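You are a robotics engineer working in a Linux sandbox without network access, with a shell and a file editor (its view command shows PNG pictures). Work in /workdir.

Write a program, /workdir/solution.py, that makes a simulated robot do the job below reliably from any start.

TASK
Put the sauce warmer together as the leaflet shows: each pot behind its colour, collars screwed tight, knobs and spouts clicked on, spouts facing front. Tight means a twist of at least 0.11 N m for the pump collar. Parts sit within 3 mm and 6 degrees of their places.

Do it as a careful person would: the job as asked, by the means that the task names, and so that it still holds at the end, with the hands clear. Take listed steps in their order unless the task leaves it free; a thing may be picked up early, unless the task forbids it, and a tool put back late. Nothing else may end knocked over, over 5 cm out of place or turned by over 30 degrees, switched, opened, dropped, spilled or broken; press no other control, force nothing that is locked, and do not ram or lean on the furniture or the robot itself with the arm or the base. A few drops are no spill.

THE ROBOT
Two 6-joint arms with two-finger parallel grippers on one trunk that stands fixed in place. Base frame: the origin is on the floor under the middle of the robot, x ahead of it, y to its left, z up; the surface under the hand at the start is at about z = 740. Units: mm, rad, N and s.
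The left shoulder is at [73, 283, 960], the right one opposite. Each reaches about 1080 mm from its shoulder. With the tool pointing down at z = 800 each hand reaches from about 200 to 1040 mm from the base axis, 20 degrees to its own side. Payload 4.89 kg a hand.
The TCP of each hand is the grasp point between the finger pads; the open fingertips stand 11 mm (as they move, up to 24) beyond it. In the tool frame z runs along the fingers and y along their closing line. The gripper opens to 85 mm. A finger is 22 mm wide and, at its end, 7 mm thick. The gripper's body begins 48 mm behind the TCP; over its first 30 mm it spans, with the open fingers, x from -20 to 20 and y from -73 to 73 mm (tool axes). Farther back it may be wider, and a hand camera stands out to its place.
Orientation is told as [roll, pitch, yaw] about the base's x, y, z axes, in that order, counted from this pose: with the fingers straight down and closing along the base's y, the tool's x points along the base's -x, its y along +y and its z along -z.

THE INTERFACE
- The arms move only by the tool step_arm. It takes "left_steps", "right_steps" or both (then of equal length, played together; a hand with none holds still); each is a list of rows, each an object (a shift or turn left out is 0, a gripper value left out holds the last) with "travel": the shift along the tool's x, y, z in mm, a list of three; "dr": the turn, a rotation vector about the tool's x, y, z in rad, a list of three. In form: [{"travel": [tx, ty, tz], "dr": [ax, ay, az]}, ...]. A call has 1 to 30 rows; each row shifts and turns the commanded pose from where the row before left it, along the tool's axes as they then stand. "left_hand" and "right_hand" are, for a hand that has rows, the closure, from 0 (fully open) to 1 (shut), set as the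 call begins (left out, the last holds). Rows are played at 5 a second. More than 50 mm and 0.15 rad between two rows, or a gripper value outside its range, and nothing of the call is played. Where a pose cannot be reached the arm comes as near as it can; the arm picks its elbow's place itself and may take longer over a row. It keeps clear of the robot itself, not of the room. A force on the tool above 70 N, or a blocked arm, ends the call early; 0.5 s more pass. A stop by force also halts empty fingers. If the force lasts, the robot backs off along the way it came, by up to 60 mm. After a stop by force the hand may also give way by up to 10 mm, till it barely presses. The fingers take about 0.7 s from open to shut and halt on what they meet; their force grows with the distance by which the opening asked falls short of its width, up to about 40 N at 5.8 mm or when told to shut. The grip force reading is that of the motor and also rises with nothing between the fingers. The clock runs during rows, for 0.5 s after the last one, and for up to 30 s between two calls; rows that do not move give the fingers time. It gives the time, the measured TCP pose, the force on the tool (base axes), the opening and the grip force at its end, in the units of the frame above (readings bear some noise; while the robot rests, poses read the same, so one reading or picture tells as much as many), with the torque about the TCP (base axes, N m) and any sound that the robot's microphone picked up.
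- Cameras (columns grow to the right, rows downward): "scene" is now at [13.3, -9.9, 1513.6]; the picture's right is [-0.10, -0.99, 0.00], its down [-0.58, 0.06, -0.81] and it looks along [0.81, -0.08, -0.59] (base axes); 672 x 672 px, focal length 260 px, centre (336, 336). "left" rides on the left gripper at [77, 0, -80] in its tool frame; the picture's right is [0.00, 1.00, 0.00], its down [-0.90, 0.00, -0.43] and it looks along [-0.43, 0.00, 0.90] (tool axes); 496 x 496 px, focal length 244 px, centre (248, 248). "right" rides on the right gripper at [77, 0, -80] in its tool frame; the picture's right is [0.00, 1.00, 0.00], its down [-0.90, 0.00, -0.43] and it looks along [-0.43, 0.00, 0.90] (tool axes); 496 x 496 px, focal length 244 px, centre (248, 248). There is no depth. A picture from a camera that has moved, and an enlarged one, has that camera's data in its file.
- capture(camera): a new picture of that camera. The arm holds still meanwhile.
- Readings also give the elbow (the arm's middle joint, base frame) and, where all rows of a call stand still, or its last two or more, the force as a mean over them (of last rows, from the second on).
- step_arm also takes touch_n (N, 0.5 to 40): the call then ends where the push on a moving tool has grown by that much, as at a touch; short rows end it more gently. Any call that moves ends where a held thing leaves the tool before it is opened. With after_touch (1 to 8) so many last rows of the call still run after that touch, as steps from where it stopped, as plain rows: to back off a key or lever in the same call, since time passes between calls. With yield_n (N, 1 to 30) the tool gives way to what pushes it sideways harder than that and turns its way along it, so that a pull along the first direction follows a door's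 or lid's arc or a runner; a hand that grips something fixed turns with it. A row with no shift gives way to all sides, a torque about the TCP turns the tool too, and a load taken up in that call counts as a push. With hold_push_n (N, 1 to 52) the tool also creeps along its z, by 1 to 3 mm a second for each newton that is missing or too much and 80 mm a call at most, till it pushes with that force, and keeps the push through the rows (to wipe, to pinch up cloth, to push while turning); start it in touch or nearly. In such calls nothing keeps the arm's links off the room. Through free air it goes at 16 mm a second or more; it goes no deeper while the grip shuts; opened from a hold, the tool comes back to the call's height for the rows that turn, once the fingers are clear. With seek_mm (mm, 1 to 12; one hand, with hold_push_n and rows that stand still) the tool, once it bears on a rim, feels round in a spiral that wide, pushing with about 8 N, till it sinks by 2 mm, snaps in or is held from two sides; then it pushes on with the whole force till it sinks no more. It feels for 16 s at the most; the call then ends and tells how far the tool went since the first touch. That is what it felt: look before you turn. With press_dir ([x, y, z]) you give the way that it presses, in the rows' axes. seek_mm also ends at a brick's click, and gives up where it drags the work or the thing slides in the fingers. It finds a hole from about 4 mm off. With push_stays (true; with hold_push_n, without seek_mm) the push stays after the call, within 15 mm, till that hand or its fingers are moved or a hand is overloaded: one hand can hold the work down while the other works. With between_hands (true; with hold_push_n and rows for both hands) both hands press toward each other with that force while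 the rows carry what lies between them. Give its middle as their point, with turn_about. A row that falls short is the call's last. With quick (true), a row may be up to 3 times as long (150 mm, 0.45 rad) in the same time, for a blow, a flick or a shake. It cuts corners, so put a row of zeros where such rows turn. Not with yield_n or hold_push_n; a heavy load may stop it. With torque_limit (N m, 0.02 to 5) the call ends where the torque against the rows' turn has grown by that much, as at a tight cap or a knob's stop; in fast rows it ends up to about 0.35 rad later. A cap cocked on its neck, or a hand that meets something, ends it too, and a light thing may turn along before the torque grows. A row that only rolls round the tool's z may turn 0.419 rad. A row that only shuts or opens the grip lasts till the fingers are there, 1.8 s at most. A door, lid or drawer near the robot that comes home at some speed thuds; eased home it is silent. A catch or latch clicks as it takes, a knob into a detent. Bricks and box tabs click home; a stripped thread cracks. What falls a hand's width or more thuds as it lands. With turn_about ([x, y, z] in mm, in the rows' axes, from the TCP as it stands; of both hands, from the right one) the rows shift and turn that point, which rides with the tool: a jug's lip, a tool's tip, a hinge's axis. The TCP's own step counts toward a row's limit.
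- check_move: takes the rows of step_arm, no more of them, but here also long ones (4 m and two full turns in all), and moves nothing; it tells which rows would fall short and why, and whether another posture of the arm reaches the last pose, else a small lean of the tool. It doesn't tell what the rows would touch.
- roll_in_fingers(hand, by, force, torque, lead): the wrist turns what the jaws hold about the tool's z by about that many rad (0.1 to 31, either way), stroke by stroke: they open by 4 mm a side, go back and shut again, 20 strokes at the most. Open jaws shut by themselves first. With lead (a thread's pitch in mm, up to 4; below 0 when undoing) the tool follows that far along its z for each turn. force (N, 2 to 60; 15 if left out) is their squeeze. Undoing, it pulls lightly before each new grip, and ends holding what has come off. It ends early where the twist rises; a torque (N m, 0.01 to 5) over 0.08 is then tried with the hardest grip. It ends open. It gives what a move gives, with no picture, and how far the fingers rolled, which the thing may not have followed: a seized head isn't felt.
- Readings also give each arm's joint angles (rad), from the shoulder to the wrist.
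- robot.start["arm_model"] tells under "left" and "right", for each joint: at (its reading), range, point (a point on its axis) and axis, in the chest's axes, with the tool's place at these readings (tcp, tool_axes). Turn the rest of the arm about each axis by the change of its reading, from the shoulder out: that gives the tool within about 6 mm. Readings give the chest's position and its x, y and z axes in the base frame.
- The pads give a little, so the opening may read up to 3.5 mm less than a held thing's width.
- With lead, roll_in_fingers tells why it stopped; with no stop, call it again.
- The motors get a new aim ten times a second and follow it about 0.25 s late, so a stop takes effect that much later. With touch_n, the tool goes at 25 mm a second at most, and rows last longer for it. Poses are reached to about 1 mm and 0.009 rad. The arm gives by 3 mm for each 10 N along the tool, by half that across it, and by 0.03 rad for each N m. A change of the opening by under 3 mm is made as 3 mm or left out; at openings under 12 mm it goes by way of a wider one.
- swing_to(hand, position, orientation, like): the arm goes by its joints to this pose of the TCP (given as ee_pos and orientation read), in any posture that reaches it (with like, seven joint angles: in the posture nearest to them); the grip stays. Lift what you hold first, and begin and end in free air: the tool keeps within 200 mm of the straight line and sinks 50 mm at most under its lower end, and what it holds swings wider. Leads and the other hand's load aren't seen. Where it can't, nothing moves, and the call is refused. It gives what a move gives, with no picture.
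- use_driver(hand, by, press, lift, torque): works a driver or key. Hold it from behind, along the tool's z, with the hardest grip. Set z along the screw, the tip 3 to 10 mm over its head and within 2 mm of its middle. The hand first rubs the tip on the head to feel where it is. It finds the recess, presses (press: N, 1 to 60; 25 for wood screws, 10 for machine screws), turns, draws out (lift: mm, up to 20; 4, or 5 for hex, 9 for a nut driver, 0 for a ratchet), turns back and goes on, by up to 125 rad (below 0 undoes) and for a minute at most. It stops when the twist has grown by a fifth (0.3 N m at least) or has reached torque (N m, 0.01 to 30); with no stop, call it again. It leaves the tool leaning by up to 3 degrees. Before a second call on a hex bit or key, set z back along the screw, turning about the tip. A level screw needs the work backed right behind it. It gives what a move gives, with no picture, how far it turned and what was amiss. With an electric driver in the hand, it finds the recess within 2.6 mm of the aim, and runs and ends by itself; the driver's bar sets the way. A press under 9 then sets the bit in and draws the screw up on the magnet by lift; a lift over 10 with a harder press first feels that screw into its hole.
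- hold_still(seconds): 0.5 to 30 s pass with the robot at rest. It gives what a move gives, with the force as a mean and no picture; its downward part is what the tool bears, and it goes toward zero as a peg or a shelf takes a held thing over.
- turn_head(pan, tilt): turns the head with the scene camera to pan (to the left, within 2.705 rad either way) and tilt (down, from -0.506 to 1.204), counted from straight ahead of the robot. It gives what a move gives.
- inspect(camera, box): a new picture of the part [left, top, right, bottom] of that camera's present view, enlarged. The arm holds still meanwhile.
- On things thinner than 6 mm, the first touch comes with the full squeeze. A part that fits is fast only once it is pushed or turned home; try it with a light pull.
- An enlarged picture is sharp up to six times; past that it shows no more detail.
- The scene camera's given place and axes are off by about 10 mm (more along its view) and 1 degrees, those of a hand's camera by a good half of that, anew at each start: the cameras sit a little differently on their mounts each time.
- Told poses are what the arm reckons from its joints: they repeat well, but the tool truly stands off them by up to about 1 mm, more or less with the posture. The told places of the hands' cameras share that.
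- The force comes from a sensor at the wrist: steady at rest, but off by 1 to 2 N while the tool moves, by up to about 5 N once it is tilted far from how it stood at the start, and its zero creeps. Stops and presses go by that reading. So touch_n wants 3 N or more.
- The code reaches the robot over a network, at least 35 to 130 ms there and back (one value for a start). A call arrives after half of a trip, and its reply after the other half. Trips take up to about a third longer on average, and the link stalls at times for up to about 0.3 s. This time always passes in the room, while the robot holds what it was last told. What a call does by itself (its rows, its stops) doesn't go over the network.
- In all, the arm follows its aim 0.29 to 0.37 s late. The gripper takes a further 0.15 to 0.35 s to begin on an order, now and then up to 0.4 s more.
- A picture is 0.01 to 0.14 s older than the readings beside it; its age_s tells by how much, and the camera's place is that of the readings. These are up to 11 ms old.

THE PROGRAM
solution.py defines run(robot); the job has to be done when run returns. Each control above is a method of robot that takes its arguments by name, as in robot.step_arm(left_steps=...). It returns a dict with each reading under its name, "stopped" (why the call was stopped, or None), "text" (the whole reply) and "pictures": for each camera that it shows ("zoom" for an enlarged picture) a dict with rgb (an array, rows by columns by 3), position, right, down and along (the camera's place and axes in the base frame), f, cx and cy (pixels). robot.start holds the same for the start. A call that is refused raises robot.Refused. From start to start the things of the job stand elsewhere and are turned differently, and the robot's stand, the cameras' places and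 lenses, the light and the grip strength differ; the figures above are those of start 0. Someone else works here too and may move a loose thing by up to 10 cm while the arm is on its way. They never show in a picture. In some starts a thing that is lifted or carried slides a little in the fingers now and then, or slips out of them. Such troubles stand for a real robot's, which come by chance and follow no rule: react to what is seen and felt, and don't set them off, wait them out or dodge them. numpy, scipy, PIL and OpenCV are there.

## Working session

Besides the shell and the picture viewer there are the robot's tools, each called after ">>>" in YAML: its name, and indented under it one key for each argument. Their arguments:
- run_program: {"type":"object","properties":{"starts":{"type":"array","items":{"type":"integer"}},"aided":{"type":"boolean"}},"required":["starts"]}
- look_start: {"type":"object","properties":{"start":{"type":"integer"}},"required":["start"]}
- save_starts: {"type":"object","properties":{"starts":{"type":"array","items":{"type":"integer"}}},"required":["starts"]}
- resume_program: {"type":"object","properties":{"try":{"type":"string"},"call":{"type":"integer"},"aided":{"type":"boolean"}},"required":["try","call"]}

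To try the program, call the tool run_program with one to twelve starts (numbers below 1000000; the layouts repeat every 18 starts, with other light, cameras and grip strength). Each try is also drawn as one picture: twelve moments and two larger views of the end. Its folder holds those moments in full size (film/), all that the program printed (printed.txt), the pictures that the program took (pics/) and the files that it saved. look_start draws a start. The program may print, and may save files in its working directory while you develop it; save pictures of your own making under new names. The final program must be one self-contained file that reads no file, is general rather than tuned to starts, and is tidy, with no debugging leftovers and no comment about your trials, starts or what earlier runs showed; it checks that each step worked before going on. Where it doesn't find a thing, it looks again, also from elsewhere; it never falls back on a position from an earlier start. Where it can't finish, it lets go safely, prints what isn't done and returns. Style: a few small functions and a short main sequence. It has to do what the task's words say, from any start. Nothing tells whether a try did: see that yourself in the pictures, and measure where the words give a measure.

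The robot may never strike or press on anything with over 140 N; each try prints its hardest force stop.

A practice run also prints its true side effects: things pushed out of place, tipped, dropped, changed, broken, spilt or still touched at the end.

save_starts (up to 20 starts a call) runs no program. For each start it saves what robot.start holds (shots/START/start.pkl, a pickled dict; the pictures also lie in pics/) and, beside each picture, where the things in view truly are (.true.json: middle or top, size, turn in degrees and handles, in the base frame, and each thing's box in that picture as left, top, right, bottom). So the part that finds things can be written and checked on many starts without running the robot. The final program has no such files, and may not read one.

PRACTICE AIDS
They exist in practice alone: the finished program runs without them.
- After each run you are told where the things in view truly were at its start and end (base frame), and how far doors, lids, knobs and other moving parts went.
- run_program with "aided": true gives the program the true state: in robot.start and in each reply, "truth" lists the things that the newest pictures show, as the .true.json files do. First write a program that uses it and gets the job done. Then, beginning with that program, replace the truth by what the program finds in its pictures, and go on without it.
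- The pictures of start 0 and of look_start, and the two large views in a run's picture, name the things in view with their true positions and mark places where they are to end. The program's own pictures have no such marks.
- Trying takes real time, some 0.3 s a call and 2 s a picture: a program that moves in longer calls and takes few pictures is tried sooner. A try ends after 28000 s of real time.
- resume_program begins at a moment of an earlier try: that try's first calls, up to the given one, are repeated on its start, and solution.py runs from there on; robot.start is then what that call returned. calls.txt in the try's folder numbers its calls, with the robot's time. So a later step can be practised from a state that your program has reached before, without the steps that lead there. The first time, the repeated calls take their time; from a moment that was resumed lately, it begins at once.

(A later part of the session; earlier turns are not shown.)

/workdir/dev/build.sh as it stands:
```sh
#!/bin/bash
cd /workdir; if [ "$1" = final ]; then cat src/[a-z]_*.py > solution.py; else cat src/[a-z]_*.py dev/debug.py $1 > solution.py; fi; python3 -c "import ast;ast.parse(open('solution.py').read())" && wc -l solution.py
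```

```bash
cd /workdir; cat src/g_work.py; cat dev/debug.py
```

```text
# ---------------------------------------------------------------- fetching the parts

def confirm(bench, view, part):
    """Brings the part's pose up to date; a loose one that the picture does not show is forgotten."""
    if not refit([view], part, 5):
        if part not in bench.seated:
            bench.forget(part)
        raise Trouble(f"the {part.shape.name} is not where it was")


def see_nipple(bench, body):
    """Finds out which way the pump body is turned."""
    view = bench.look(bench.visit(body.middle + 30 * UP, 200), body)
    confirm(bench, view, body)
    body.pose = orient(view, body.pose)
    confirm(bench, view, body)


def see_held(bench, arm):
    """Measures how the part really lies in the fingers."""
    part = arm.held
    view = bench.look(arm, part, margin=12)
    view.blockers = [arm.fingers]
    fits = []
    for slide, swing in product((0, 4, 8, 13), (0, 0.15, -0.15)):
        if not fits or first(max(fits, key=first)) < 0.8:
            guess = raised(arm.pose @ frame(turn=(0, swing, 0)) @ arm.hold, -slide)
            quality, pose = fit([view], part.shape, guess, (2, 2, 3, 0.04, 0.04, 0.08))
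            fits.append((quality - 0.01 * slide - 0.5 * abs(swing), quality, pose))
    _, quality, pose = max(fits, key=first)
    if quality < GOOD:
        raise Trouble(f"the {part.shape.name} is not as it should be in the fingers")
    part.pose = pose
    arm.take(part)


def pick_up(bench, plan):
    arm, part = plan.arm, plan.part
    fingertips = apply(part.pose @ plan.grasp, [(x, 0, fingertip(plan.step.width)) for x in (-11, 11)])
    clear = (part.cloud @ plan.way).max() - (fingertips @ plan.way).min() + 14
    arm.grip(plan.step.gape)
    bench.travel(arm, raised(shifted(part.pose @ plan.grasp, clear * plan.way), 60))
    for _ in range(2):
        confirm(bench, bench.look(arm, part, margin=20), part)
        arm.go(shifted(part.pose @ plan.grasp, clear * plan.way), stride=25)
    if arm.feel(part.pose @ plan.grasp) and arm.pose[2, 3] > (part.pose @ plan.grasp)[2, 3] + 2.5:
        bench.forget(part)
        raise Trouble(f"the fingers met something beside the {part.shape.name}")
    bench.places.append(np.r_[part.middle[:2], TABLE])
    arm.plan = plan
    arm.take(part)
    arm.grip(0)
    arm.check_grip()
    arm.go(raised(arm.pose, 30), stride=12)


def rests(bench, part):
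    """Free poses for a part, each with its drawback: standing (a spout in a block's hole), or else lying."""
    relief = Relief(bench.besides(part), 45)
    places = distinct([(-apart(frame(place), bench.housing.pose), frame(place)) for place in bench.places], 40)
    places = [pose for _, pose in places if relief.headroom(pose[None, :3, 3]) > -1][:4]
    axis = unit(np.cross(UP, part.pose[:3, 2]) + (1e-6, 0, 0))
    lying = part.shape.lying(frame(turn=axis * (np.pi / 2 - lean_of(part.pose))) @ part.pose)
    stands = [place @ frame(turn=yaw * UP) for place in places for yaw in ANY[::2]]
    holes = [block.pose @ upright(0, 0, 19, yaw) for block in bench.loose(BLOCK) for yaw in ANY if abs(np.sin(yaw)) < 0.8]
    return [(0, pose) for pose in (holes if part.shape is SPOUT else stands)] + [(6, pose @ lying) for pose in stands]


def set_down(bench, arm):
    """Leaves the held part in a free place, and looks how it has come to rest."""
    part, plan = arm.held, replace(arm.plan, grasp=inv(arm.hold))
    rest = plan_rest(plan, Room(bench.besides(part), ()), rests(bench, part))[1]
    if rest is None:
        raise Trouble(f"there is no place for the {part.shape.name}")
    bench.travel(arm, arm.carrying(raised(rest, 40)))
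    with suppress(Trouble):
        see_held(bench, arm)
    holders = [block for block in bench.loose(BLOCK) if apart(block.pose, rest) < 1]
    for block in holders:
        confirm(bench, bench.look(arm, block), block)
        rest[:2, 3] = block.place[:2]
    arm.go(arm.carrying(raised(rest, 12)), stride=12)
    arm.feel(arm.carrying(raised(rest, -3)), 3)
    arm.release(plan.step.gape + 10)
    arm.go(arm.pose @ frame((0, 0, -45)), stride=15)
    part.pose = raised(rest, -15 * len(holders))
    bench.forget(part)
    see_around(bench, part.shape, [part.pose])


def entry(well, step):
    """The pose of the part as it first meets the one that takes it."""
    mouth = np.add(step.mouth, (0, well.y * (step.into is HOUSING), 0))
    return upright(*apply(well.parts[step.into].pose, mouth), yaw_of(well.parts[HOUSING].pose))


def choose(bench, step, well):
    """Plans which loose part goes into this well, leaving a fitting one for the other."""
    wells = [well] + [other for other in bench.wells if other is not well and step.shape not in other.parts]
    if bench.lacks(step.shape):
        take_stock(bench)
    if len(bench.loose(step.shape)) < (len(wells) if step.shape is POT else 1):
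        raise Trouble(f"a {step.shape.name} is nowhere to be seen")

    def transfer(part, into):
        goal = raised(entry(into, step), -step.depth)
        return plan_transfer(bench.arms, bench.things, part, goal, into.parts.values())

    def cost(plans):
        if step.shape is POT:
            return sum(np.square(plan.part.colour - into.colour).sum() for plan, into in zip(plans, wells))
        return sum(min(plan.cost, 100) for plan in plans)

    return min((list(map(transfer, parts, wells)) for parts in permutations(bench.loose(step.shape))), key=cost)[0]


def fetch(bench, step, well):
    """Takes a part for this well; one that cannot be brought there as it lies is first set down elsewhere."""
    for _ in range(4):
        plan = choose(bench, step, well)
        if step.shape is BODY and lean_of(plan.part.pose) < 0.6:
            see_nipple(bench, plan.part)
            plan = choose(bench, step, well)
        if np.isfinite(plan.cost):
            return pick_up(bench, plan)
        plan = plan_rescue(bench.arms, Room(bench.besides(plan.part), ()), plan.part, rests(bench, plan.part))
        pick_up(bench, plan)
        set_down(bench, plan.arm)
    raise Trouble(f"no hand can bring the {step.shape.name} to its place")


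# ---------------------------------------------------------------- fitting the parts

def see_pump(bench, arm, well, *shapes):
    """Brings these parts of the well up to date."""
    parts = [well.parts[shape] for shape in shapes]
    views = [bench.look(arm, *parts)]
    if HOUSING in shapes:
        views.append(bench.head.look(bench.housing.cloud, views[0].blockers))
    for part in parts:
        if not refit(views, part):
            raise Trouble(f"the {well.name} {part.shape.name} is not where it should be")


def line_up(bench, arm, well):
    """Holds the part over its place, and gives the pose in which it meets it."""
    step, spin = arm.plan.step, frame(turn=arm.plan.spin * UP)
    bench.travel(arm, arm.carrying(raised(entry(well, step), HOVER) @ spin))
    see_held(bench, arm)
    see_pump(bench, arm, well, *{PLUNGER: (BODY, PLUNGER)}.get(step.into, (step.into,)))
    return entry(well, step) @ spin


def lower(arm, start, end):
    """Brings the held part down from start to end, and tells whether it got there."""
    part, step = arm.held, arm.plan.step
    arm.go(arm.carrying(raised(start, 12)), stride=12)
    arm.go(arm.carrying(raised(start, 5)), stride=12)
    arm.heard = ""
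    arm.feel(arm.carrying(raised(end, -2 * bool(step.push))))
    arm.check_grip()
    if start[2, 3] - part.place[2] > 4 and step.push:
        arm.press(step.push, part.place[2] - end[2, 3])
    return "snap" in arm.heard or (step.shape is not SPOUT and part.place[2] - end[2, 3] < 2.5)


def put_in(bench, arm, well):
    """Puts the held part in its place. A miss is tried again nearer and farther, which a picture shows least well."""
    part, step = arm.held, arm.plan.step
    for offset in (0, -2, 2, -4, 4):
        start = line_up(bench, arm, well)
        start = shifted(start, offset * unit((start - arm.camera)[:3, 3] * (1, 1, 0)))
        end = raised(start, -step.depth)
        if step.shape is COLLAR:
            end[:2, 3] += (well.parts[BODY].place - entry(well, step)[:3, 3])[:2]
        if lower(arm, start, end):
            break
        arm.go(arm.carrying(raised(start, HOVER)), stride=10)
    else:
        raise Trouble(f"the {step.shape.name} does not go in")
    arm.release(step.gape)
    part.pose = raised(end, -step.sinks * (step.shape is SPRING))
    well.parts[step.shape] = part
    arm.go(raised(arm.pose, 60), stride=20)
    if step.shape is not SPRING:
        see_pump(bench, arm, well, step.shape)


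def press_knob(bench, arm, knob):
    """Presses the knob with the fingertips unless it has been heard to click."""
    if "snap" not in arm.heard:
        tilt = np.pi - lean_of(knob.pose @ inv(arm.hold))
        arm.grip(0)
        pose = tool_pose(knob.place + (45 + 11 * np.sin(tilt)) * UP, facing(knob.pose @ inv(arm.hold)), tilt, 0)
        bench.travel(arm, pose @ frame((-min(9, 60 * tilt), 0, 0)))
        arm.press(32, 22)
        arm.go(raised(arm.pose, 50), stride=15)
    if "snap" not in arm.heard:
        raise Trouble("the knob does not click")


def stroke(bench, well, shape, low, by, pace=0.14, push=0, limit=0.3):
    """Turns a seated part by up to this angle, and gives the twist that the hand met."""
    part, step, body = well.parts[shape], STEPS[shape], well.parts[BODY]
    part.pose = upright(*part.place, yaw_of(part.pose))
    arm, grasp, angle = plan_stroke(bench.arms, bench.things, well.parts.values(), part, low + body.place[2] - part.place[2], by)
    arm.grip(step.gape)
    bench.travel(arm, raised(part.pose @ grasp, 45))
    see_pump(bench, arm, well, *{BODY, shape})
    if arm.feel(upright(*part.place, yaw_of(part.pose)) @ grasp):
        raise Trouble(f"the fingers met something beside the {shape.name}")
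    arm.grip(0)
    if abs(arm.opening - step.width) > 3:
        raise Trouble(f"the fingers do not hold the {shape.name}")
    up, before, options = arm.pose[2, :3], facing(arm.pose), {}
    if push:
        options = {"hold_push_n": push, "press_dir": (-up).tolist()}
        arm.play([{}] * 3, **options)
    count, rest = int(np.ceil(abs(angle) / pace)), arm.twist
    pivot = apply(inv(arm.pose), np.r_[part.place[:2], arm.pose[2, 3]])
    stopped = arm.play([{"dr": (up * angle / count).tolist()}] * count, turn_about=pivot.tolist(), torque_limit=limit, **options)
    angle, twist = facing(arm.pose) - before, limit if stopped else abs(arm.twist - rest)
    arm.release(step.gape)
    if push:
        part.pose[2, 3] = max(part.place[2] + angle / np.pi, body.place[2] + 110)
    else:
        body.pose = spun(body.pose, body.place, angle)
    arm.go(raised(arm.pose, 50), stride=20)
    return twist


def face_front(bench, well, shape, low):
    """Turns the pump, held by this part, until its nipple faces the front."""
    for _ in range(8):
        see_nipple(bench, well.parts[BODY])
        off = wrap(yaw_of(bench.housing.pose) - yaw_of(well.parts[BODY].pose))
        if abs(off) < 0.03:
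            return
        stroke(bench, well, shape, low, off)
    raise Trouble("the pump does not turn to the front")


def tighten(bench, well):
    """Runs the collar down, then turns it tight while the push keeps the pump from turning along."""
    for _ in range(18):
        if (stroke(bench, well, COLLAR, 117, -5, push=8, limit=0.085) >= 0.085
                and stroke(bench, well, COLLAR, 112, -0.6, 0.03, push=17, limit=0.23) > 0.16):
            return
    raise Trouble("the collar does not get tight")


def install(bench, step, well):
    if step.shape not in well.parts:
        if not bench.carrier:
            fetch(bench, step, well)
        put_in(bench, bench.carrier, well)
    if step.shape is BODY:
        face_front(bench, well, BODY, 101.5)
    if step.shape is COLLAR:
        tighten(bench, well)
        face_front(bench, well, COLLAR, 112)
    if step.shape is KNOB:
        press_knob(bench, next(arm for arm in bench.arms if arm.plan and arm.plan.part is well.parts[KNOB]), well.parts[KNOB])


# ---------------------------------------------------------------- the job

def back_off(bench, keep):
    """Takes the hands off the work. A held part is set down, unless it is to be kept and is held for fitting."""
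    for arm in bench.arms:
        try:
            arm.check_grip()
        except Trouble:
            bench.forget(arm.held)
            arm.held = None
        if apart(arm.pose, arm.home) > 20:
            if not arm.held:
                arm.release(max(arm.opening, min(arm.opening + 16, 54)))
            arm.move(raised(arm.pose, 40), stride=12)
    if bench.carrier and not (keep and bench.carrier.plan.step in STEPS.values()):
        set_down(bench, bench.carrier)


def persist(bench, action, *details):
    """Does the action; after a trouble it backs off, looks at everything again and starts anew."""
    for tries in range(8):
        try:
            if tries:
                back_off(bench, keep=tries % 2)
            if tries and action is not survey:
                review(bench)
            return action(bench, *details)
        except Trouble as trouble:
            print(f"{trouble}.")
    raise Trouble("it has been tried often enough")


def run(robot):
    bench = Bench(robot)
    try:
        persist(bench, survey)
        for step, well in product(STEPS.values(), bench.wells):
            persist(bench, install, step, well)
    except Trouble as trouble:
        print(f"Not done: {trouble}.")
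        with suppress(Trouble):
            back_off(bench, keep=False)
    bench.park()


# ================================================================ development wrapper (not part of the final program)
import time, pickle, traceback, os, re, sys
np.set_printoptions(precision=2, suppress=True, linewidth=200)
DBG = dict(n=0, t=0, truth=[], views=0, calls=0, bench=None)
def log(*a):
    with open('log.txt', 'a') as f: print(f"[{DBG['calls']}|{DBG['t']:.0f}]", *a, file=f)
def pz(p): return f"({p[0,3]:.1f},{p[1,3]:.1f},{p[2,3]:.1f} y{np.degrees(yaw_of(p)):.1f} l{np.degrees(lean_of(p)):.1f})"
KEYS = {'housing': 'housing', 'pot': ' pot', 'pump body': 'body', 'spring': 'spring', 'plunger': 'plunger', 'collar': 'collar', 'spout': 'spout', 'knob': 'knob'}
def truth_of(shape, pose):
    ts = [t for t in DBG['truth'] if KEYS.get(shape.name, '?') in t['name']]
    if not ts: return ''
    c = apply(pose, (-25.5 if shape is SPOUT else 0, 0, shape.cloud[:, 2].max() / 2)); pose = frame((0, 0, c[2]))
    t = min(ts, key=lambda t: np.linalg.norm(c[:2] - t['centre'][:2]))
    return f" | T d({c[0]-t['centre'][0]:.1f},{c[1]-t['centre'][1]:.1f},{pose[2,3]-t['centre'][2]:.1f}) y{(t['yaw']+270)%360-180:.0f} l{t['tilt']}"
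class Spy:
    def __init__(s, robot): s.robot = robot; s.start = robot.start; s.Refused = robot.Refused
    def __getattr__(s, name):
        def call(**kw):
            r = getattr(s.robot, name)(**kw); DBG['calls'] += 1; DBG['t'] = r.get('time_s', DBG['t'])
            if r.get('truth'): DBG['truth'] = r['truth']
            if name == 'step_arm':
                side = 'left' if 'left_steps' in kw else 'right'
                extra = [l[:200] for l in r['text'].split('\n') if not l.startswith(('left_', 'right_', 'chest', 'time_s', 'head pan', 'left joints', 'right joints', 'stops so far: 0'))]
                extra = '; '.join(extra).split('; the commanded')[0].replace('the force on the tool changed by as much as was asked', 'TOUCH')
                opts = {k: (round(v, 2) if isinstance(v, float) else v) for k, v in kw.items() if not k.endswith('_steps') and not isinstance(v, list)}
                log('   .', side[0], len(kw[side + '_steps']), *(f'{k.split("_")[-1 if "hand" in k else 0]}={v}' for k, v in opts.items()), r[side + '_ee_pos'], 'F', r[side + '_contact_force'], 'M', r[side + '_moment'][2], 'w', r[side + '_opening'], extra)
            return r
        return call
def keep(views, shape, guess, pose, tag):
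    DBG['views'] += 1
    d = dict(tag=tag, shape=shape.name, guess=guess, pose=pose, views=[dict(png=cv2.imencode('.png', v.rgb.astype('u1'))[1], f=v.f, centre=v.centre, camera=v.camera,
        blockers=[(b.shape.name, b.shape.boxes if b.shape.name == 'hand' else None, b.pose) for b in v.blockers]) for v in views])
    os.makedirs('v', exist_ok=True); pickle.dump(d, open(f"v/{DBG['views']:03d}.pkl", 'wb')); return DBG['views']
_fit = fit
def fit(views, shape, guess, slack, reach=3.0, mount_slack=None):
    q, pose = _fit(views, shape, guess, slack, reach, mount_slack)
    DBG.setdefault('fits', []).append((q, [copy.copy(v) for v in views], guess, pose))
    for v in DBG['fits'][-1][1]: v.blockers = list(v.blockers)
    DBG['fits'] = DBG['fits'][-60:]
    if mount_slack is not None and reach == 2: log('calib', keep(views, shape, guess, pose, 'calib'), pz(pose), f'q{q:.2f}', truth_of(shape, pose))
    return q, pose
import copy
def traced(name, thing_of):
    inner = globals()[name]
    def outer(*a, **k):
        DBG['fits'] = []; thing = thing_of(*a); before = thing.pose.copy()
        try: return inner(*a, **k)
        finally:
            if DBG['fits']:
                q, views, guess, pose = max(DBG['fits'], key=lambda f: f[0])
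                log(' ', name, thing.shape.name, keep(views, thing.shape, before, pose, name), pz(pose), 'moved', pose[:3, 3] - before[:3, 3], f'q{q:.2f}', truth_of(thing.shape, pose))
    globals()[name] = outer
traced('see_around', lambda bench, shape, guesses, *a: Thing(shape, guesses[0])); traced('refit', lambda views, thing, *a: thing); traced('see_held', lambda bench, arm, *a: arm.held)
def announced(name, text):
    inner = globals()[name]
    def outer(*a, **k):
        log('>', name, text(*a, **k))
        try: return inner(*a, **k)
        except Trouble as t:
            if not hasattr(t, 'seen'): log('!!! TROUBLE', t); t.seen = 1
            raise
    globals()[name] = outer
def _install(b, step, well):
    if DBG.get('last') != (step.shape, well.name): DBG['last'] = (step.shape, well.name); save_state(b, step, well)
    return f'{step.shape.name} {well.name}'
def save_state(b, step, well):
    pickle.dump(dict(things=[(t.shape.name, t.pose, t.colour, [w.name for w in b.wells if t in w.parts.values()]) for t in b.things], mounts=[a.mount for a in b.arms], head=b.head.camera,
        colours=[w.colour for w in b.wells], calls=DBG['calls'], step=step.shape.name, well=well.name), open(f"state_{DBG['calls']}.pkl", 'wb'))
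announced('install', _install)
for _n in ('survey', 'review', 'back_off', 'press_knob', 'hunt', 'set_down', 'see_nipple', 'take_stock'): announced(_n, lambda *a: '')
def dump_truth(tag):
    for t in DBG['truth']: log('   TRUTH', tag, t['name'], t['centre'], t['foot_top_z'], 'y', t['yaw'], 'l', t['tilt'])
_review = review
def review(bench):
    DBG['reviews'] = DBG.get('reviews', 0) + 1
    if DBG['reviews'] > DBG.get('most', 7): raise SystemError('enough')
    bench.park(); r = bench.head.robot.capture(camera='scene'); dump_truth('review'); _review(bench)
_orient = orient
def orient(view, pose):
    r = _orient(view, pose); _, _, g, w = match_edges(view, OUTLET, r, 1.0); log('  orient', pz(r), f'turned {np.degrees(wrap(yaw_of(r)-yaw_of(pose))):.0f} support {np.sum(np.sqrt(w) * np.exp(-g ** 2)):.0f} of {len(g)}'); return r
announced('pick_up', lambda b, p: f'{p.arm.name} cost {p.cost:.1f} tilt {np.arccos(min(1,-p.grasp[2,2])):.2f} world {np.arcsin(-(p.part.pose@p.grasp)[2,0]):.2f} w{p.step.width:.0f} at {apply(p.grasp,(0,0,24)).round()} yaw {facing(p.part.pose@p.grasp):.2f} spin {p.spin:.2f} {pz(p.part.pose)}')
announced('stroke', lambda b, w, s, low, by, *a, **k: f'{s.name} by {by:.2f} {k.get("limit","")}')
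_gather = gather
def gather(bench, sights, shape):
    before = list(bench.things); DBG['sure'] = []
    if DBG.get('sights') is not sights: DBG['sights'] = sights; log('sights', [keep([v], shape, upright(*c), upright(*c), 'sight') for c, v in sights])
    _gather(bench, sights, shape)
    log('gather', shape.name, *(pz(t.pose) for t in bench.things if t not in before), [round(float(s), 2) for s, _ in distinct(DBG['sure'], 20)[:4]])
_spot_fallen = spot_fallen
def spot_fallen(view, shape, centre, half, ground):
    t0 = time.time(); r = _spot_fallen(view, shape, centre, half, ground)
    log('  spot_fallen', shape.name, keep([view], shape, upright(*centre), r[0][1], 'fallen'), f'{time.time()-t0:.0f}s', *(f'{s:.2f}{pz(p)}' for s, p in r[:3]), truth_of(shape, r[0][1])); return r
_sightings = sightings
def sightings(*a):
    r = _sightings(*a); DBG['sure'] += r; return r
_Bench = Bench
def Bench(robot):
    DBG['bench'] = _Bench(robot); return DBG['bench']
_run = run
def run(robot):
    try: _run(Spy(robot))
    except BaseException: log('!!! CRASH', traceback.format_exc()); raise
    r = DBG['bench'].head.robot.capture(camera='scene'); dump_truth('end'); log('END')
```

```bash
cd /workdir; dev/build.sh; ls runs | tail -8
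```

```text
1423 solution.py
012_start0
012_start9
013_start0
013_start9
014_start0
014_start17
014_start2
014_start4
```

>>> run_program:
  starts: [4,17,5,11]
  aided: true

```text
start 4: the program crashed; ended at 167 s after 82 calls; force stops 0; side effects: warmer pump is still touched; picture: runs/015_start4/film.png
truly, at the start (base frame, mm): sauce warmer housing middle [804.0, 62.0, 780.0], turned -87.0 degrees; brown sauce pot middle [882.0, -134.0, 790.0], turned -82.0 degrees; pump body middle [844.0, 465.0, 801.0], turned -55.0 degrees; pump spring middle [936.0, 145.0, 775.0], turned -168.0 degrees; plunger middle [731.0, 310.0, 786.0], turned -83.0 degrees; orange sauce pot middle [892.0, 264.0, 790.0], turned -110.0 degrees; pump body middle [886.0, -303.0, 801.0], turned 85.0 degrees; pump spring middle [909.0, -412.0, 775.0], turned 102.0 degrees; plunger middle [783.0, -252.0, 786.0], turned -89.0 degrees; pump collar middle [671.0, 149.0, 748.0], turned -85.0 degrees; spout middle [699.0, 359.0, 785.0], turned -83.0 degrees; pump knob middle [645.0, 211.0, 753.0], turned -74.0 degrees; pump collar middle [658.0, -59.0, 748.0], turned -85.0 degrees; spout middle [758.0, -305.0, 785.0], turned -89.0 degrees; pump knob middle [632.0, 16.0, 753.0], turned 143.0 degrees; draining block middle [731.0, 310.0, 768.0], turned -83.0 degrees
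truly, at the end (base frame, mm): sauce warmer housing middle [804.0, 62.0, 780.0], turned -87.0 degrees; brown sauce pot middle [801.0, 122.0, 802.0], turned -79.0 degrees; pump body middle [820.0, 499.0, 802.0], turned -59.0 degrees; pump spring middle [936.0, 145.0, 775.0], turned -168.0 degrees; plunger middle [731.0, 310.0, 786.0], turned -83.0 degrees; orange sauce pot middle [808.0, 2.0, 802.0], turned -123.0 degrees; pump body middle [886.0, -303.0, 801.0], turned 85.0 degrees; pump spring middle [909.0, -412.0, 775.0], turned 102.0 degrees; plunger middle [783.0, -252.0, 786.0], turned -89.0 degrees; pump collar middle [671.0, 149.0, 748.0], turned -85.0 degrees; spout middle [699.0, 359.0, 785.0], turned -83.0 degrees; pump knob middle [645.0, 211.0, 753.0], turned -74.0 degrees; pump collar middle [658.0, -59.0, 748.0], turned -85.0 degrees; spout middle [758.0, -305.0, 785.0], turned -89.0 degrees; pump knob middle [632.0, 16.0, 753.0], turned 143.0 degrees; draining block middle [731.0, 310.0, 768.0], turned -83.0 degrees
the fingers met something beside the pump body.
Traceback (most recent call last):
  File "solution.py", line 1421, in run
    try: _run(Spy(robot))
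         ~~~~^^^^^^^^^^^^
  File "solution.py", line 1313, in run
    persist(bench, install, step, well)
    ~~~~~~~^^^^^^^^^^^^^^^^^^^^^^^^^^^^
  File "solution.py", line 1299, in persist
    back_off(bench, keep=tries % 2)
    ~~~~~~~~^^^^^^^^^^^^^^^^^^^^^^^
  File "solution.py", line 1377, in outer
    log('>', name, text(*a, **k))
                   ~~~~^^^^^^^^^
TypeError: <lambda>() got an unexpected keyword argument 'keep'

start 17: the program crashed; ended at 642 s after 320 calls; force stops 0; side effects: none; picture: runs/015_start17/film.png
truly, at the start (base frame, mm): sauce warmer housing middle [857.0, 148.0, 780.0], turned -94.0 degrees; brown sauce pot middle [889.0, -77.0, 790.0], turned -119.0 degrees; pump body middle [892.0, 563.0, 801.0], turned 60.0 degrees; pump spring middle [962.0, 88.0, 775.0], turned 148.0 degrees; plunger middle [841.0, 387.0, 786.0], turned -90.0 degrees; orange sauce pot middle [932.0, 355.0, 790.0], turned -90.0 degrees; pump body middle [936.0, -276.0, 801.0], turned -81.0 degrees; pump spring middle [1017.0, -78.0, 775.0], turned -44.0 degrees; plunger middle [764.0, -145.0, 786.0], turned -102.0 degrees; pump collar middle [691.0, 165.0, 748.0], turned -75.0 degrees; spout middle [816.0, 439.0, 785.0], turned -90.0 degrees; pump knob middle [718.0, 279.0, 753.0], turned -116.0 degrees; pump collar middle [690.0, 64.0, 748.0], turned -76.0 degrees; spout middle [728.0, -190.0, 785.0], turned -102.0 degrees; pump knob middle [689.0, -6.0, 753.0], turned -77.0 degrees; draining block middle [841.0, 387.0, 768.0], turned -90.0 degrees
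truly, at the end (base frame, mm): sauce warmer housing middle [857.0, 148.0, 780.0], turned -94.0 degrees; brown sauce pot middle [861.0, 208.0, 802.0], turned -108.0 degrees; pump body middle [860.0, 209.0, 819.0], turned -95.0 degrees; pump spring middle [852.0, 89.0, 797.0], turned -120.0 degrees; plunger middle [860.0, 209.0, 874.0], turned -110.0 degrees; orange sauce pot middle [852.0, 89.0, 802.0], turned -81.0 degrees; pump body middle [852.0, 89.0, 819.0], turned -95.0 degrees; pump spring middle [861.0, 209.0, 797.0], turned -15.0 degrees; plunger middle [764.0, -145.0, 786.0], turned -102.0 degrees; pump collar middle [691.0, 165.0, 748.0], turned -75.0 degrees; spout middle [816.0, 439.0, 785.0], turned -90.0 degrees; pump knob middle [718.0, 279.0, 753.0], turned -116.0 degrees; pump collar middle [690.0, 64.0, 748.0], turned -76.0 degrees; spout middle [728.0, -190.0, 785.0], turned -102.0 degrees; pump knob middle [689.0, -6.0, 753.0], turned -77.0 degrees; draining block middle [841.0, 387.0, 768.0], turned -90.0 degrees
the plunger is not where it was.
Traceback (most recent call last):
  File "solution.py", line 1421, in run
    try: _run(Spy(robot))
         ~~~~^^^^^^^^^^^^
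  File "solution.py", line 1313, in run
    persist(bench, install, step, well)
    ~~~~~~~^^^^^^^^^^^^^^^^^^^^^^^^^^^^
  File "solution.py", line 1299, in persist
    back_off(bench, keep=tries % 2)
    ~~~~~~~~^^^^^^^^^^^^^^^^^^^^^^^
  File "solution.py", line 1377, in outer
    log('>', name, text(*a, **k))
                   ~~~~^^^^^^^^^
TypeError: <lambda>() got an unexpected keyword argument 'keep'

start 5: the program crashed; ended at 120 s after 59 calls; force stops 0; side effects: none; picture: runs/015_start5/film.png
truly, at the start (base frame, mm): sauce warmer housing middle [822.0, 74.0, 780.0], turned -84.0 degrees; brown sauce pot middle [834.0, -163.0, 790.0], turned -82.0 degrees; pump body middle [930.0, 479.0, 801.0], turned 6.0 degrees; pump spring middle [640.0, 46.0, 775.0], turned -142.0 degrees; plunger middle [775.0, 388.0, 786.0], turned -88.0 degrees; orange sauce pot middle [884.0, 344.0, 790.0], turned -80.0 degrees; pump body middle [979.0, -290.0, 801.0], turned -53.0 degrees; pump spring middle [780.0, -274.0, 775.0], turned -154.0 degrees; plunger middle [726.0, -201.0, 786.0], turned -93.0 degrees; pump collar middle [673.0, 102.0, 748.0], turned -100.0 degrees; spout middle [747.0, 439.0, 785.0], turned -88.0 degrees; pump knob middle [627.0, 213.0, 753.0], turned -99.0 degrees; pump collar middle [698.0, 18.0, 748.0], turned -79.0 degrees; spout middle [697.0, -251.0, 785.0], turned -93.0 degrees; pump knob middle [692.0, -80.0, 753.0], turned -95.0 degrees; draining block middle [726.0, -201.0, 768.0], turned -93.0 degrees
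truly, at the end (base frame, mm): sauce warmer housing middle [822.0, 74.0, 780.0], turned -84.0 degrees; brown sauce pot middle [814.0, 132.0, 802.0], turned -61.0 degrees; pump body middle [930.0, 479.0, 801.0], turned 6.0 degrees; pump spring middle [640.0, 46.0, 775.0], turned -142.0 degrees; plunger middle [775.0, 388.0, 786.0], turned -88.0 degrees; orange sauce pot middle [893.0, 266.0, 790.0], turned -80.0 degrees; pump body middle [979.0, -290.0, 801.0], turned -53.0 degrees; pump spring middle [780.0, -274.0, 775.0], turned -154.0 degrees; plunger middle [726.0, -201.0, 786.0], turned -93.0 degrees; pump collar middle [673.0, 102.0, 748.0], turned -100.0 degrees; spout middle [747.0, 439.0, 785.0], turned -88.0 degrees; pump knob middle [627.0, 213.0, 753.0], turned -99.0 degrees; pump collar middle [698.0, 18.0, 748.0], turned -79.0 degrees; spout middle [697.0, -251.0, 785.0], turned -93.0 degrees; pump knob middle [692.0, -80.0, 753.0], turned -95.0 degrees; draining block middle [775.0, 388.0, 768.0], turned -88.0 degrees
the pot is not where it was.
Traceback (most recent call last):
  File "solution.py", line 1421, in run
    try: _run(Spy(robot))
         ~~~~^^^^^^^^^^^^
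  File "solution.py", line 1313, in run
    persist(bench, install, step, well)
    ~~~~~~~^^^^^^^^^^^^^^^^^^^^^^^^^^^^
  File "solution.py", line 1299, in persist
    back_off(bench, keep=tries % 2)
    ~~~~~~~~^^^^^^^^^^^^^^^^^^^^^^^
  File "solution.py", line 1377, in outer
    log('>', name, text(*a, **k))
                   ~~~~^^^^^^^^^
TypeError: <lambda>() got an unexpected keyword argument 'keep'

start 11: the program crashed; ended at 82 s after 37 calls; force stops 0; side effects: none; picture: runs/015_start11/film.png
truly, at the start (base frame, mm): sauce warmer housing middle [836.0, 102.0, 780.0], turned -79.0 degrees; brown sauce pot middle [890.0, -130.0, 790.0], turned 21.0 degrees; pump body middle [912.0, 467.0, 801.0], turned 59.0 degrees; pump spring middle [613.0, 305.0, 775.0], turned 83.0 degrees; plunger middle [782.0, 392.0, 786.0], turned -99.0 degrees; orange sauce pot middle [901.0, 330.0, 790.0], turned -95.0 degrees; pump body middle [947.0, -282.0, 801.0], turned -129.0 degrees; pump spring middle [801.0, -210.0, 775.0], turned 48.0 degrees; plunger middle [743.0, -137.0, 786.0], turned -91.0 degrees; pump collar middle [699.0, 226.0, 748.0], turned -65.0 degrees; pump knob middle [617.0, 139.0, 753.0], turned -82.0 degrees; pump collar middle [649.0, 15.0, 748.0], turned 163.0 degrees; spout middle [717.0, -188.0, 785.0], turned -91.0 degrees; pump knob middle [655.0, -73.0, 753.0], turned -98.0 degrees; draining block middle [743.0, -137.0, 768.0], turned -91.0 degrees; draining block middle [782.0, 392.0, 768.0], turned -99.0 degrees
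truly, at the end (base frame, mm): sauce warmer housing middle [836.0, 102.0, 780.0], turned -79.0 degrees; brown sauce pot middle [946.0, -169.0, 790.0], turned 23.0 degrees; pump body middle [912.0, 467.0, 801.0], turned 59.0 degrees; pump spring middle [613.0, 305.0, 775.0], turned 83.0 degrees; plunger middle [782.0, 392.0, 786.0], turned -99.0 degrees; orange sauce pot middle [901.0, 330.0, 790.0], turned -95.0 degrees; pump body middle [947.0, -282.0, 801.0], turned -129.0 degrees; pump spring middle [801.0, -210.0, 775.0], turned 48.0 degrees; plunger middle [743.0, -137.0, 786.0], turned -91.0 degrees; pump collar middle [699.0, 226.0, 748.0], turned -65.0 degrees; spout middle [765.0, 447.0, 785.0], turned -99.0 degrees; pump knob middle [617.0, 139.0, 753.0], turned -82.0 degrees; pump collar middle [649.0, 15.0, 748.0], turned 163.0 degrees; spout middle [717.0, -188.0, 785.0], turned -91.0 degrees; pump knob middle [655.0, -73.0, 753.0], turned -98.0 degrees; draining block middle [743.0, -137.0, 768.0], turned -91.0 degrees
the pot is not where it was.
Traceback (most recent call last):
  File "solution.py", line 1421, in run
    try: _run(Spy(robot))
         ~~~~^^^^^^^^^^^^
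  File "solution.py", line 1313, in run
    persist(bench, install, step, well)
    ~~~~~~~^^^^^^^^^^^^^^^^^^^^^^^^^^^^
  File "solution.py", line 1299, in persist
    back_off(bench, keep=tries % 2)
    ~~~~~~~~^^^^^^^^^^^^^^^^^^^^^^^
  File "solution.py", line 1377, in outer
    log('>', name, text(*a, **k))
                   ~~~~^^^^^^^^^
TypeError: <lambda>() got an unexpected keyword argument 'keep'
```

```bash
cd /workdir; sed -i "s/announced(_n, lambda \*a: '')/announced(_n, lambda *a, **k: '')/" dev/debug.py; cat dev/lg.sh; tail -32 runs/015_start4/log.txt | cut -c1-220 | grep -v '^  File\|^    '
```

```text
#!/bin/bash
# lg.sh run from to  : log lines with call numbers in [from,to]
awk -v a=$2 -v b=$3 '{n=substr($1,2)+0} n>=a && n<=b' /workdir/runs/$1/log.txt | sed -e 's/moved \[[^]]*\] //' -e 's/|[0-9]*\] */] /' -e 's/refit //' -e 's/pump //' -e 's/  | T / T/' -e 's/, /,/g' -e 's/stopped in row \([0-9]*\) ([a-z ]*):/row\1/' -e 's/the torque grew by the amount asked/TORQUE/' | cut -c1-${4:-190}
[72|148]    . l 5 [771.7, -21.1, 910.7] F [0.1, 0.2, -0.1] M -0.02 w 28.1 
[73|148]   refit pot 21 (807.7,1.8,752.2 y-12.2 l0.0) moved [ 0.13 -0.39 -0.12] q1.00  | T d(-0.3,-0.3,0.2) y-33 l0
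[73|148] > install pump body left
[73|148] > see_nipple 
[74|155]    . l 18 [847.1, 466.0, 944.3] F [0.0, -0.1, 0.2] M -0.02 w 28.1 
[75|155]   refit pump body 22 (843.5,465.3,739.9 y-0.8 l0.1) moved [ 0.52 -0.2  -0.1 ] q0.81  | T d(-0.4,0.2,-0.1) y35 l0
[75|155]   orient (843.5,465.3,739.9 y35.3 l0.1) turned 36 support 36 of 45
[75|155]   refit pump body 23 (843.5,465.3,739.9 y35.0 l0.1) moved [-0.02 -0.   -0.01] q0.90  | T d(-0.4,0.2,-0.1) y35 l0
[75|155] > pick_up left cost 0.0 tilt 0.00 world -0.00 w28 at [  0.  -0. 101.] yaw 0.09 spin 0.00 (843.5,465.3,739.9 y35.0 l0.1)
[76|160]    . l 1 hand=0.51 [847.1, 466.0, 944.3] F [-0.1, -0.4, 0.4] M -0.01 w 42.1 
[77|162]    . l 6 [843.7, 464.7, 959.8] F [-0.2, 0.2, 0.1] M 0.0 w 42.1 
[78|162]   refit pump body 24 (843.2,465.3,740.0 y34.9 l0.1) moved [-0.28  0.05  0.12] q0.88  | T d(-0.7,0.3,0.0) y35 l0
[79|163]    . l 4 [843.8, 465.8, 899.8] F [-0.2, 0.0, 0.5] M 0.0 w 42.1 
[80|163]   refit pump body 25 (843.4,465.4,740.0 y34.9 l0.1) moved [ 0.18  0.06 -0.02] q0.90  | T d(-0.5,0.4,-0.0) y35 l0
[81|165]    . l 2 [843.8, 465.1, 899.5] F [0.0, 0.0, 0.6] M -0.01 w 42.1 
[82|167]    . l 13 touch=4 [844.1, 465.7, 883.4] F [-0.9, 0.5, 2.1] M -0.01 w 42.1 stopped in row 8 (left hand): TOUCH
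[82|167] !!! TROUBLE the fingers met something beside the pump body
[82|167] !!! CRASH Traceback (most recent call last):
TypeError: <lambda>() got an unexpected keyword argument 'keep'
```

```bash
cd /workdir; for s in 4 17 5 11; do echo == $s; grep -h 'gather\|calib' runs/015_start$s/log.txt | cut -c1-200; done; grep -h -B3 -A1 'TROUBLE' runs/015_start{17,5,11}/log.txt | cut -c1-220
```

```text
== 4
[13|27] calib 1 (804.1,62.2,740.0 y3.1 l0.0) q0.98  | T d(0.1,0.2,-1.6) y3 l0
[22|50] calib 2 (804.3,62.1,740.2 y3.2 l0.0) q0.98  | T d(0.3,0.1,-1.5) y3 l0
[24|56] calib 3 (804.3,62.1,740.2 y3.2 l0.0) q0.97  | T d(0.3,0.1,-1.5) y3 l0
[32|56] gather pot (891.0,264.5,740.0 y-0.1 l0.0) (882.4,-133.6,740.0 y-0.0 l0.0) [0.89, 0.82, 0.31, 0.25]
[32|56] gather pump body (886.3,-303.0,740.0 y-3.8 l0.0) (843.0,465.5,740.0 y-2.3 l0.0) [0.6, 0.52, 0.14, 0.14]
[32|56] gather draining block (783.8,-252.4,740.0 y0.8 l0.0) (729.9,310.3,740.0 y7.2 l0.0) [0.8, 0.76, 0.52, 0.51]
[32|56] gather collar (671.0,149.3,740.0 y0.1 l0.0) (657.7,-59.8,740.0 y0.1 l0.0) [0.92, 0.91, 0.31, 0.31]
[32|56] gather knob (631.9,15.9,740.0 y0.0 l0.0) (644.5,210.9,740.0 y0.0 l0.0) [0.82, 0.79, 0.58, 0.33]
[32|56] gather plunger (783.9,-252.4,744.0 y0.8 l0.0) (730.0,310.4,744.0 y7.2 l0.0) [0.76, 0.75]
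[32|56] gather spout (723.5,362.0,764.0 y7.1 l0.0) (784.8,-304.4,764.0 y1.1 l0.0) [0.76, 0.69]
[32|56] gather spring (911.4,-412.8,740.0 y-0.0 l0.0) (935.2,145.5,740.0 y0.0 l0.0) [0.66, 0.43, 0.3, 0.26]
== 17
[13|26] calib 1 (856.8,148.1,739.6 y-4.2 l0.0) q0.97  | T d(-0.2,0.1,-2.1) y-4 l0
[22|47] calib 2 (856.6,148.7,739.7 y-4.1 l0.0) q0.96  | T d(-0.4,0.7,-2.0) y-4 l0
[24|54] calib 3 (856.6,148.7,739.7 y-4.1 l0.0) q0.98  | T d(-0.4,0.7,-2.0) y-4 l0
[32|54] gather pot (931.2,354.9,740.0 y-0.1 l0.0) (888.5,-76.4,740.0 y-0.1 l0.0) [0.86, 0.82, 0.36, 0.35]
[32|54] gather pump body (935.3,-275.2,740.0 y2.6 l0.0) (891.1,563.4,740.0 y1.2 l0.0) [0.58, 0.51, 0.15, 0.14]
[32|54] gather draining block (840.3,387.0,740.0 y-0.3 l0.0) (840.2,386.9,740.0 y-0.3 l0.0) [0.73, 0.64, 0.58, 0.52]
[32|54] gather collar (689.8,63.7,740.0 y-0.0 l0.0) (690.6,164.7,740.0 y-0.0 l0.0) [0.88, 0.88, 0.34, 0.3]
[32|54] gather knob (688.8,-5.9,740.0 y-0.0 l0.0) (717.2,279.3,740.0 y0.1 l0.0) [0.83, 0.79, 0.55, 0.36]
[32|54] gather plunger (840.3,386.8,744.0 y-0.3 l0.0) [0.77]
[32|54] gather spout (840.5,438.8,764.0 y-0.3 l0.0) [0.77]
[32|54] gather spring [0.34, 0.33, 0.3, 0.23]
[34|72] gather plunger []
[34|72] gather spout []
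[34|72] gather spring (961.4,87.4,739.7 y-0.0 l0.0) [0.49, 0.0, 0.0]
[36|75] gather plunger [0.77]
[36|75] gather spout [0.71]
[36|75] gather spring [0.7, 0.19, 0.0, 0.0]
[39|86] gather plunger []
[39|86] gather spout []
[39|86] gather spring (1016.2,-78.3,739.7 y0.0 l0.0) [0.53, 0.46, 0.31, 0.16]
[41|89] gather plunger []
[41|89] gather spout []
[44|98] gather plunger [0.7]
[44|98] gather spout [0.79]
[46|102] gather plunger []
[46|102] gather spout []
[48|108] gather plunger []
[48|108] gather spout []
[51|117] gather plunger []
[51|117] gather spout []
[54|125] gather plunger []
[54|125] gather spout []
[57|133] gather plunger []
[57|133] gather spout []
[237|460] gather plunger [0.76]
[237|460] gather spout [0.77]
[239|467] gather plunger []
[239|467] gather spout []
[241|470] gather plunger [0.78]
[241|470] gather spout [0.7]
[244|480] gather plunger []
[244|480] gather spout []
[246|483] gather plunger []
[246|483] gather spout []
[249|493] gather plunger [0.7]
[249|493] gather spout [0.8]
[251|497] gather plunger []
[251|497] gather spout []
[253|502] gather plunger []
[253|502] gather spout []
[256|512] gather plunger []
[256|512] gather spout []
[259|520] gather plunger []
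[259|520] gather spout []
[262|527] gather plunger []
[262|527] gather spout []
[291|566] gather plunger [0.19]
[291|566] gather spout [0.78]
[293|572] gather plunger []
[293|572] gather spout []
[295|575] gather plunger (839.8,385.8,744.0 y-0.4 l0.0) [0.43]
[295|575] gather spout [0.68]
[298|586] gather spout []
[300|589] gather spout []
[303|598] gather spout [0.77]
[305|602] gather spout []
[307|607] gather spout []
[310|617] gather spout []
[313|625] gather spout []
[316|632] gather spout []
== 5
[13|27] calib 1 (821.4,73.6,740.6 y6.4 l0.0) q0.99  | T d(-0.6,-0.4,-1.1) y6 l0
[22|49] calib 2 (821.8,74.0,741.4 y6.5 l0.0) q0.98  | T d(-0.2,0.0,-0.2) y6 l0
[24|56] calib 3 (821.8,74.0,741.4 y6.5 l0.0) q0.98  | T d(-0.2,0.0,-0.2) y6 l0
[32|56] gather pot (885.9,344.6,740.0 y0.1 l0.0) (836.0,-163.0,740.0 y0.1 l0.0) [0.87, 0.82, 0.34, 0.28]
[32|56] gather pump body (980.3,-290.6,740.0 y-0.5 l0.0) (931.8,479.7,740.0 y-3.9 l0.0) [0.53, 0.5, 0.16, 0.12]
[32|56] gather draining block (776.3,388.7,740.0 y2.2 l0.0) (726.7,-200.6,740.0 y-3.1 l0.0) [0.76, 0.65, 0.43, 0.39]
[32|56] gather collar (699.5,18.8,740.0 y0.0 l0.0) (674.3,102.0,740.0 y-0.0 l0.0) [0.9, 0.88, 0.32, 0.27]
[32|56] gather knob (693.7,-79.5,740.0 y-0.1 l0.0) (627.8,213.4,740.0 y0.0 l0.0) [0.84, 0.79, 0.44, 0.38]
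[32|56] gather plunger (726.9,-200.8,744.0 y-3.1 l0.0) (776.3,388.7,744.0 y2.3 l0.0) [0.75, 0.72]
[32|56] gather spout (774.3,440.7,764.0 y1.7 l0.0) (724.1,-252.8,764.0 y-3.0 l0.0) [0.77, 0.73, 0.32]
[32|56] gather spring (641.1,46.3,740.0 y-0.0 l0.0) (780.7,-273.9,740.0 y-0.0 l0.0) [0.69, 0.47, 0.33, 0.22]
== 11
[13|28] calib 1 (836.2,102.0,740.0 y11.1 l0.0) q0.98  | T d(0.2,0.0,-1.6) y11 l0
[22|51] calib 2 (836.0,101.1,740.5 y11.0 l0.0) q0.99  | T d(0.0,-0.9,-1.2) y11 l0
[24|58] calib 3 (836.0,101.1,740.5 y11.0 l0.0) q0.97  | T d(0.0,-0.9,-1.2) y11 l0
[32|58] gather pot (902.2,328.5,740.0 y0.1 l0.0) (890.2,-130.9,740.0 y0.1 l0.0) [0.85, 0.83, 0.33, 0.3]
[32|58] gather pump body (946.9,-283.6,740.0 y-1.9 l0.0) (913.1,465.3,740.0 y3.4 l0.0) [0.57, 0.55, 0.16, 0.15]
[32|58] gather draining block (743.4,-137.2,740.0 y-1.2 l0.0) (783.4,391.2,740.0 y-9.3 l0.0) [0.78, 0.73, 0.39, 0.28]
[32|58] gather collar (649.7,14.3,740.0 y-0.0 l0.0) (700.1,225.4,740.0 y-0.0 l0.0) [0.9, 0.87, 0.3, 0.29]
[32|58] gather knob (655.0,-73.2,740.0 y-0.1 l0.0) (617.9,138.5,740.0 y0.0 l0.0) [0.86, 0.78, 0.48, 0.42]
[32|58] gather plunger (783.3,391.3,744.0 y-9.2 l0.0) (743.6,-137.2,744.0 y-1.2 l0.0) [0.77, 0.77]
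[32|58] gather spout (742.6,-189.4,764.0 y-1.4 l0.0) (791.5,442.5,764.0 y-9.6 l0.0) [0.7, 0.65]
[32|58] gather spring (611.9,304.1,740.0 y0.0 l0.0) (801.0,-210.8,740.0 y-0.0 l0.0) [0.66, 0.56, 0.38, 0.3]
[318|638]    . r 17 [379.0, -599.4, 1052.9] F [0.9, 0.2, -0.5] M 0.0 w 40.3 
[319|642]    . l 19 [835.0, 384.4, 926.3] F [0.0, 0.7, -0.1] M -0.02 w 34.6 
[320|642]   refit plunger 135 (837.3,386.2,744.0 y-0.4 l0.0) moved [-2.49  0.37 -0.01] q0.32  | T d(-22.7,177.2,-87.5) y-20 l0
[320|642] !!! TROUBLE the plunger is not where it was
[320|642] !!! CRASH Traceback (most recent call last):
--
[57|118]   refit pot 17 (883.9,343.9,740.6 y-0.0 l0.1) moved [-1.99 -0.69  0.6 ] q1.00  | T d(-0.0,-0.1,0.6) y10 l0
[58|120]    . l 4 [873.2, 301.8, 878.9] F [-0.1, 0.5, 0.5] M 0.0 w 27.9 
[59|120]   refit pot 18 (898.3,357.6,740.6 y-0.1 l0.1) moved [14.39 13.74 -0.01] q0.21  | T d(5.4,91.6,0.6) y10 l0
[59|120] !!! TROUBLE the pot is not where it was
[59|120] !!! CRASH Traceback (most recent call last):
--
[35|80]   refit pot 12 (890.1,-130.6,740.4 y0.4 l0.1) moved [-0.1   0.27  0.43] q1.00  | T d(0.0,-0.6,0.4) y111 l0
[36|82]    . r 4 [862.7, -96.5, 881.2] F [0.4, -0.8, -0.2] M 0.08 w 28.5 
[37|82]   refit pot 13 (885.8,-142.3,740.4 y0.4 l0.1) moved [ -4.32 -11.7   -0.06] q0.17  | T d(-60.3,26.7,0.4) y113 l0
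[37|82] !!! TROUBLE the pot is not where it was
[37|82] !!! CRASH Traceback (most recent call last):
```

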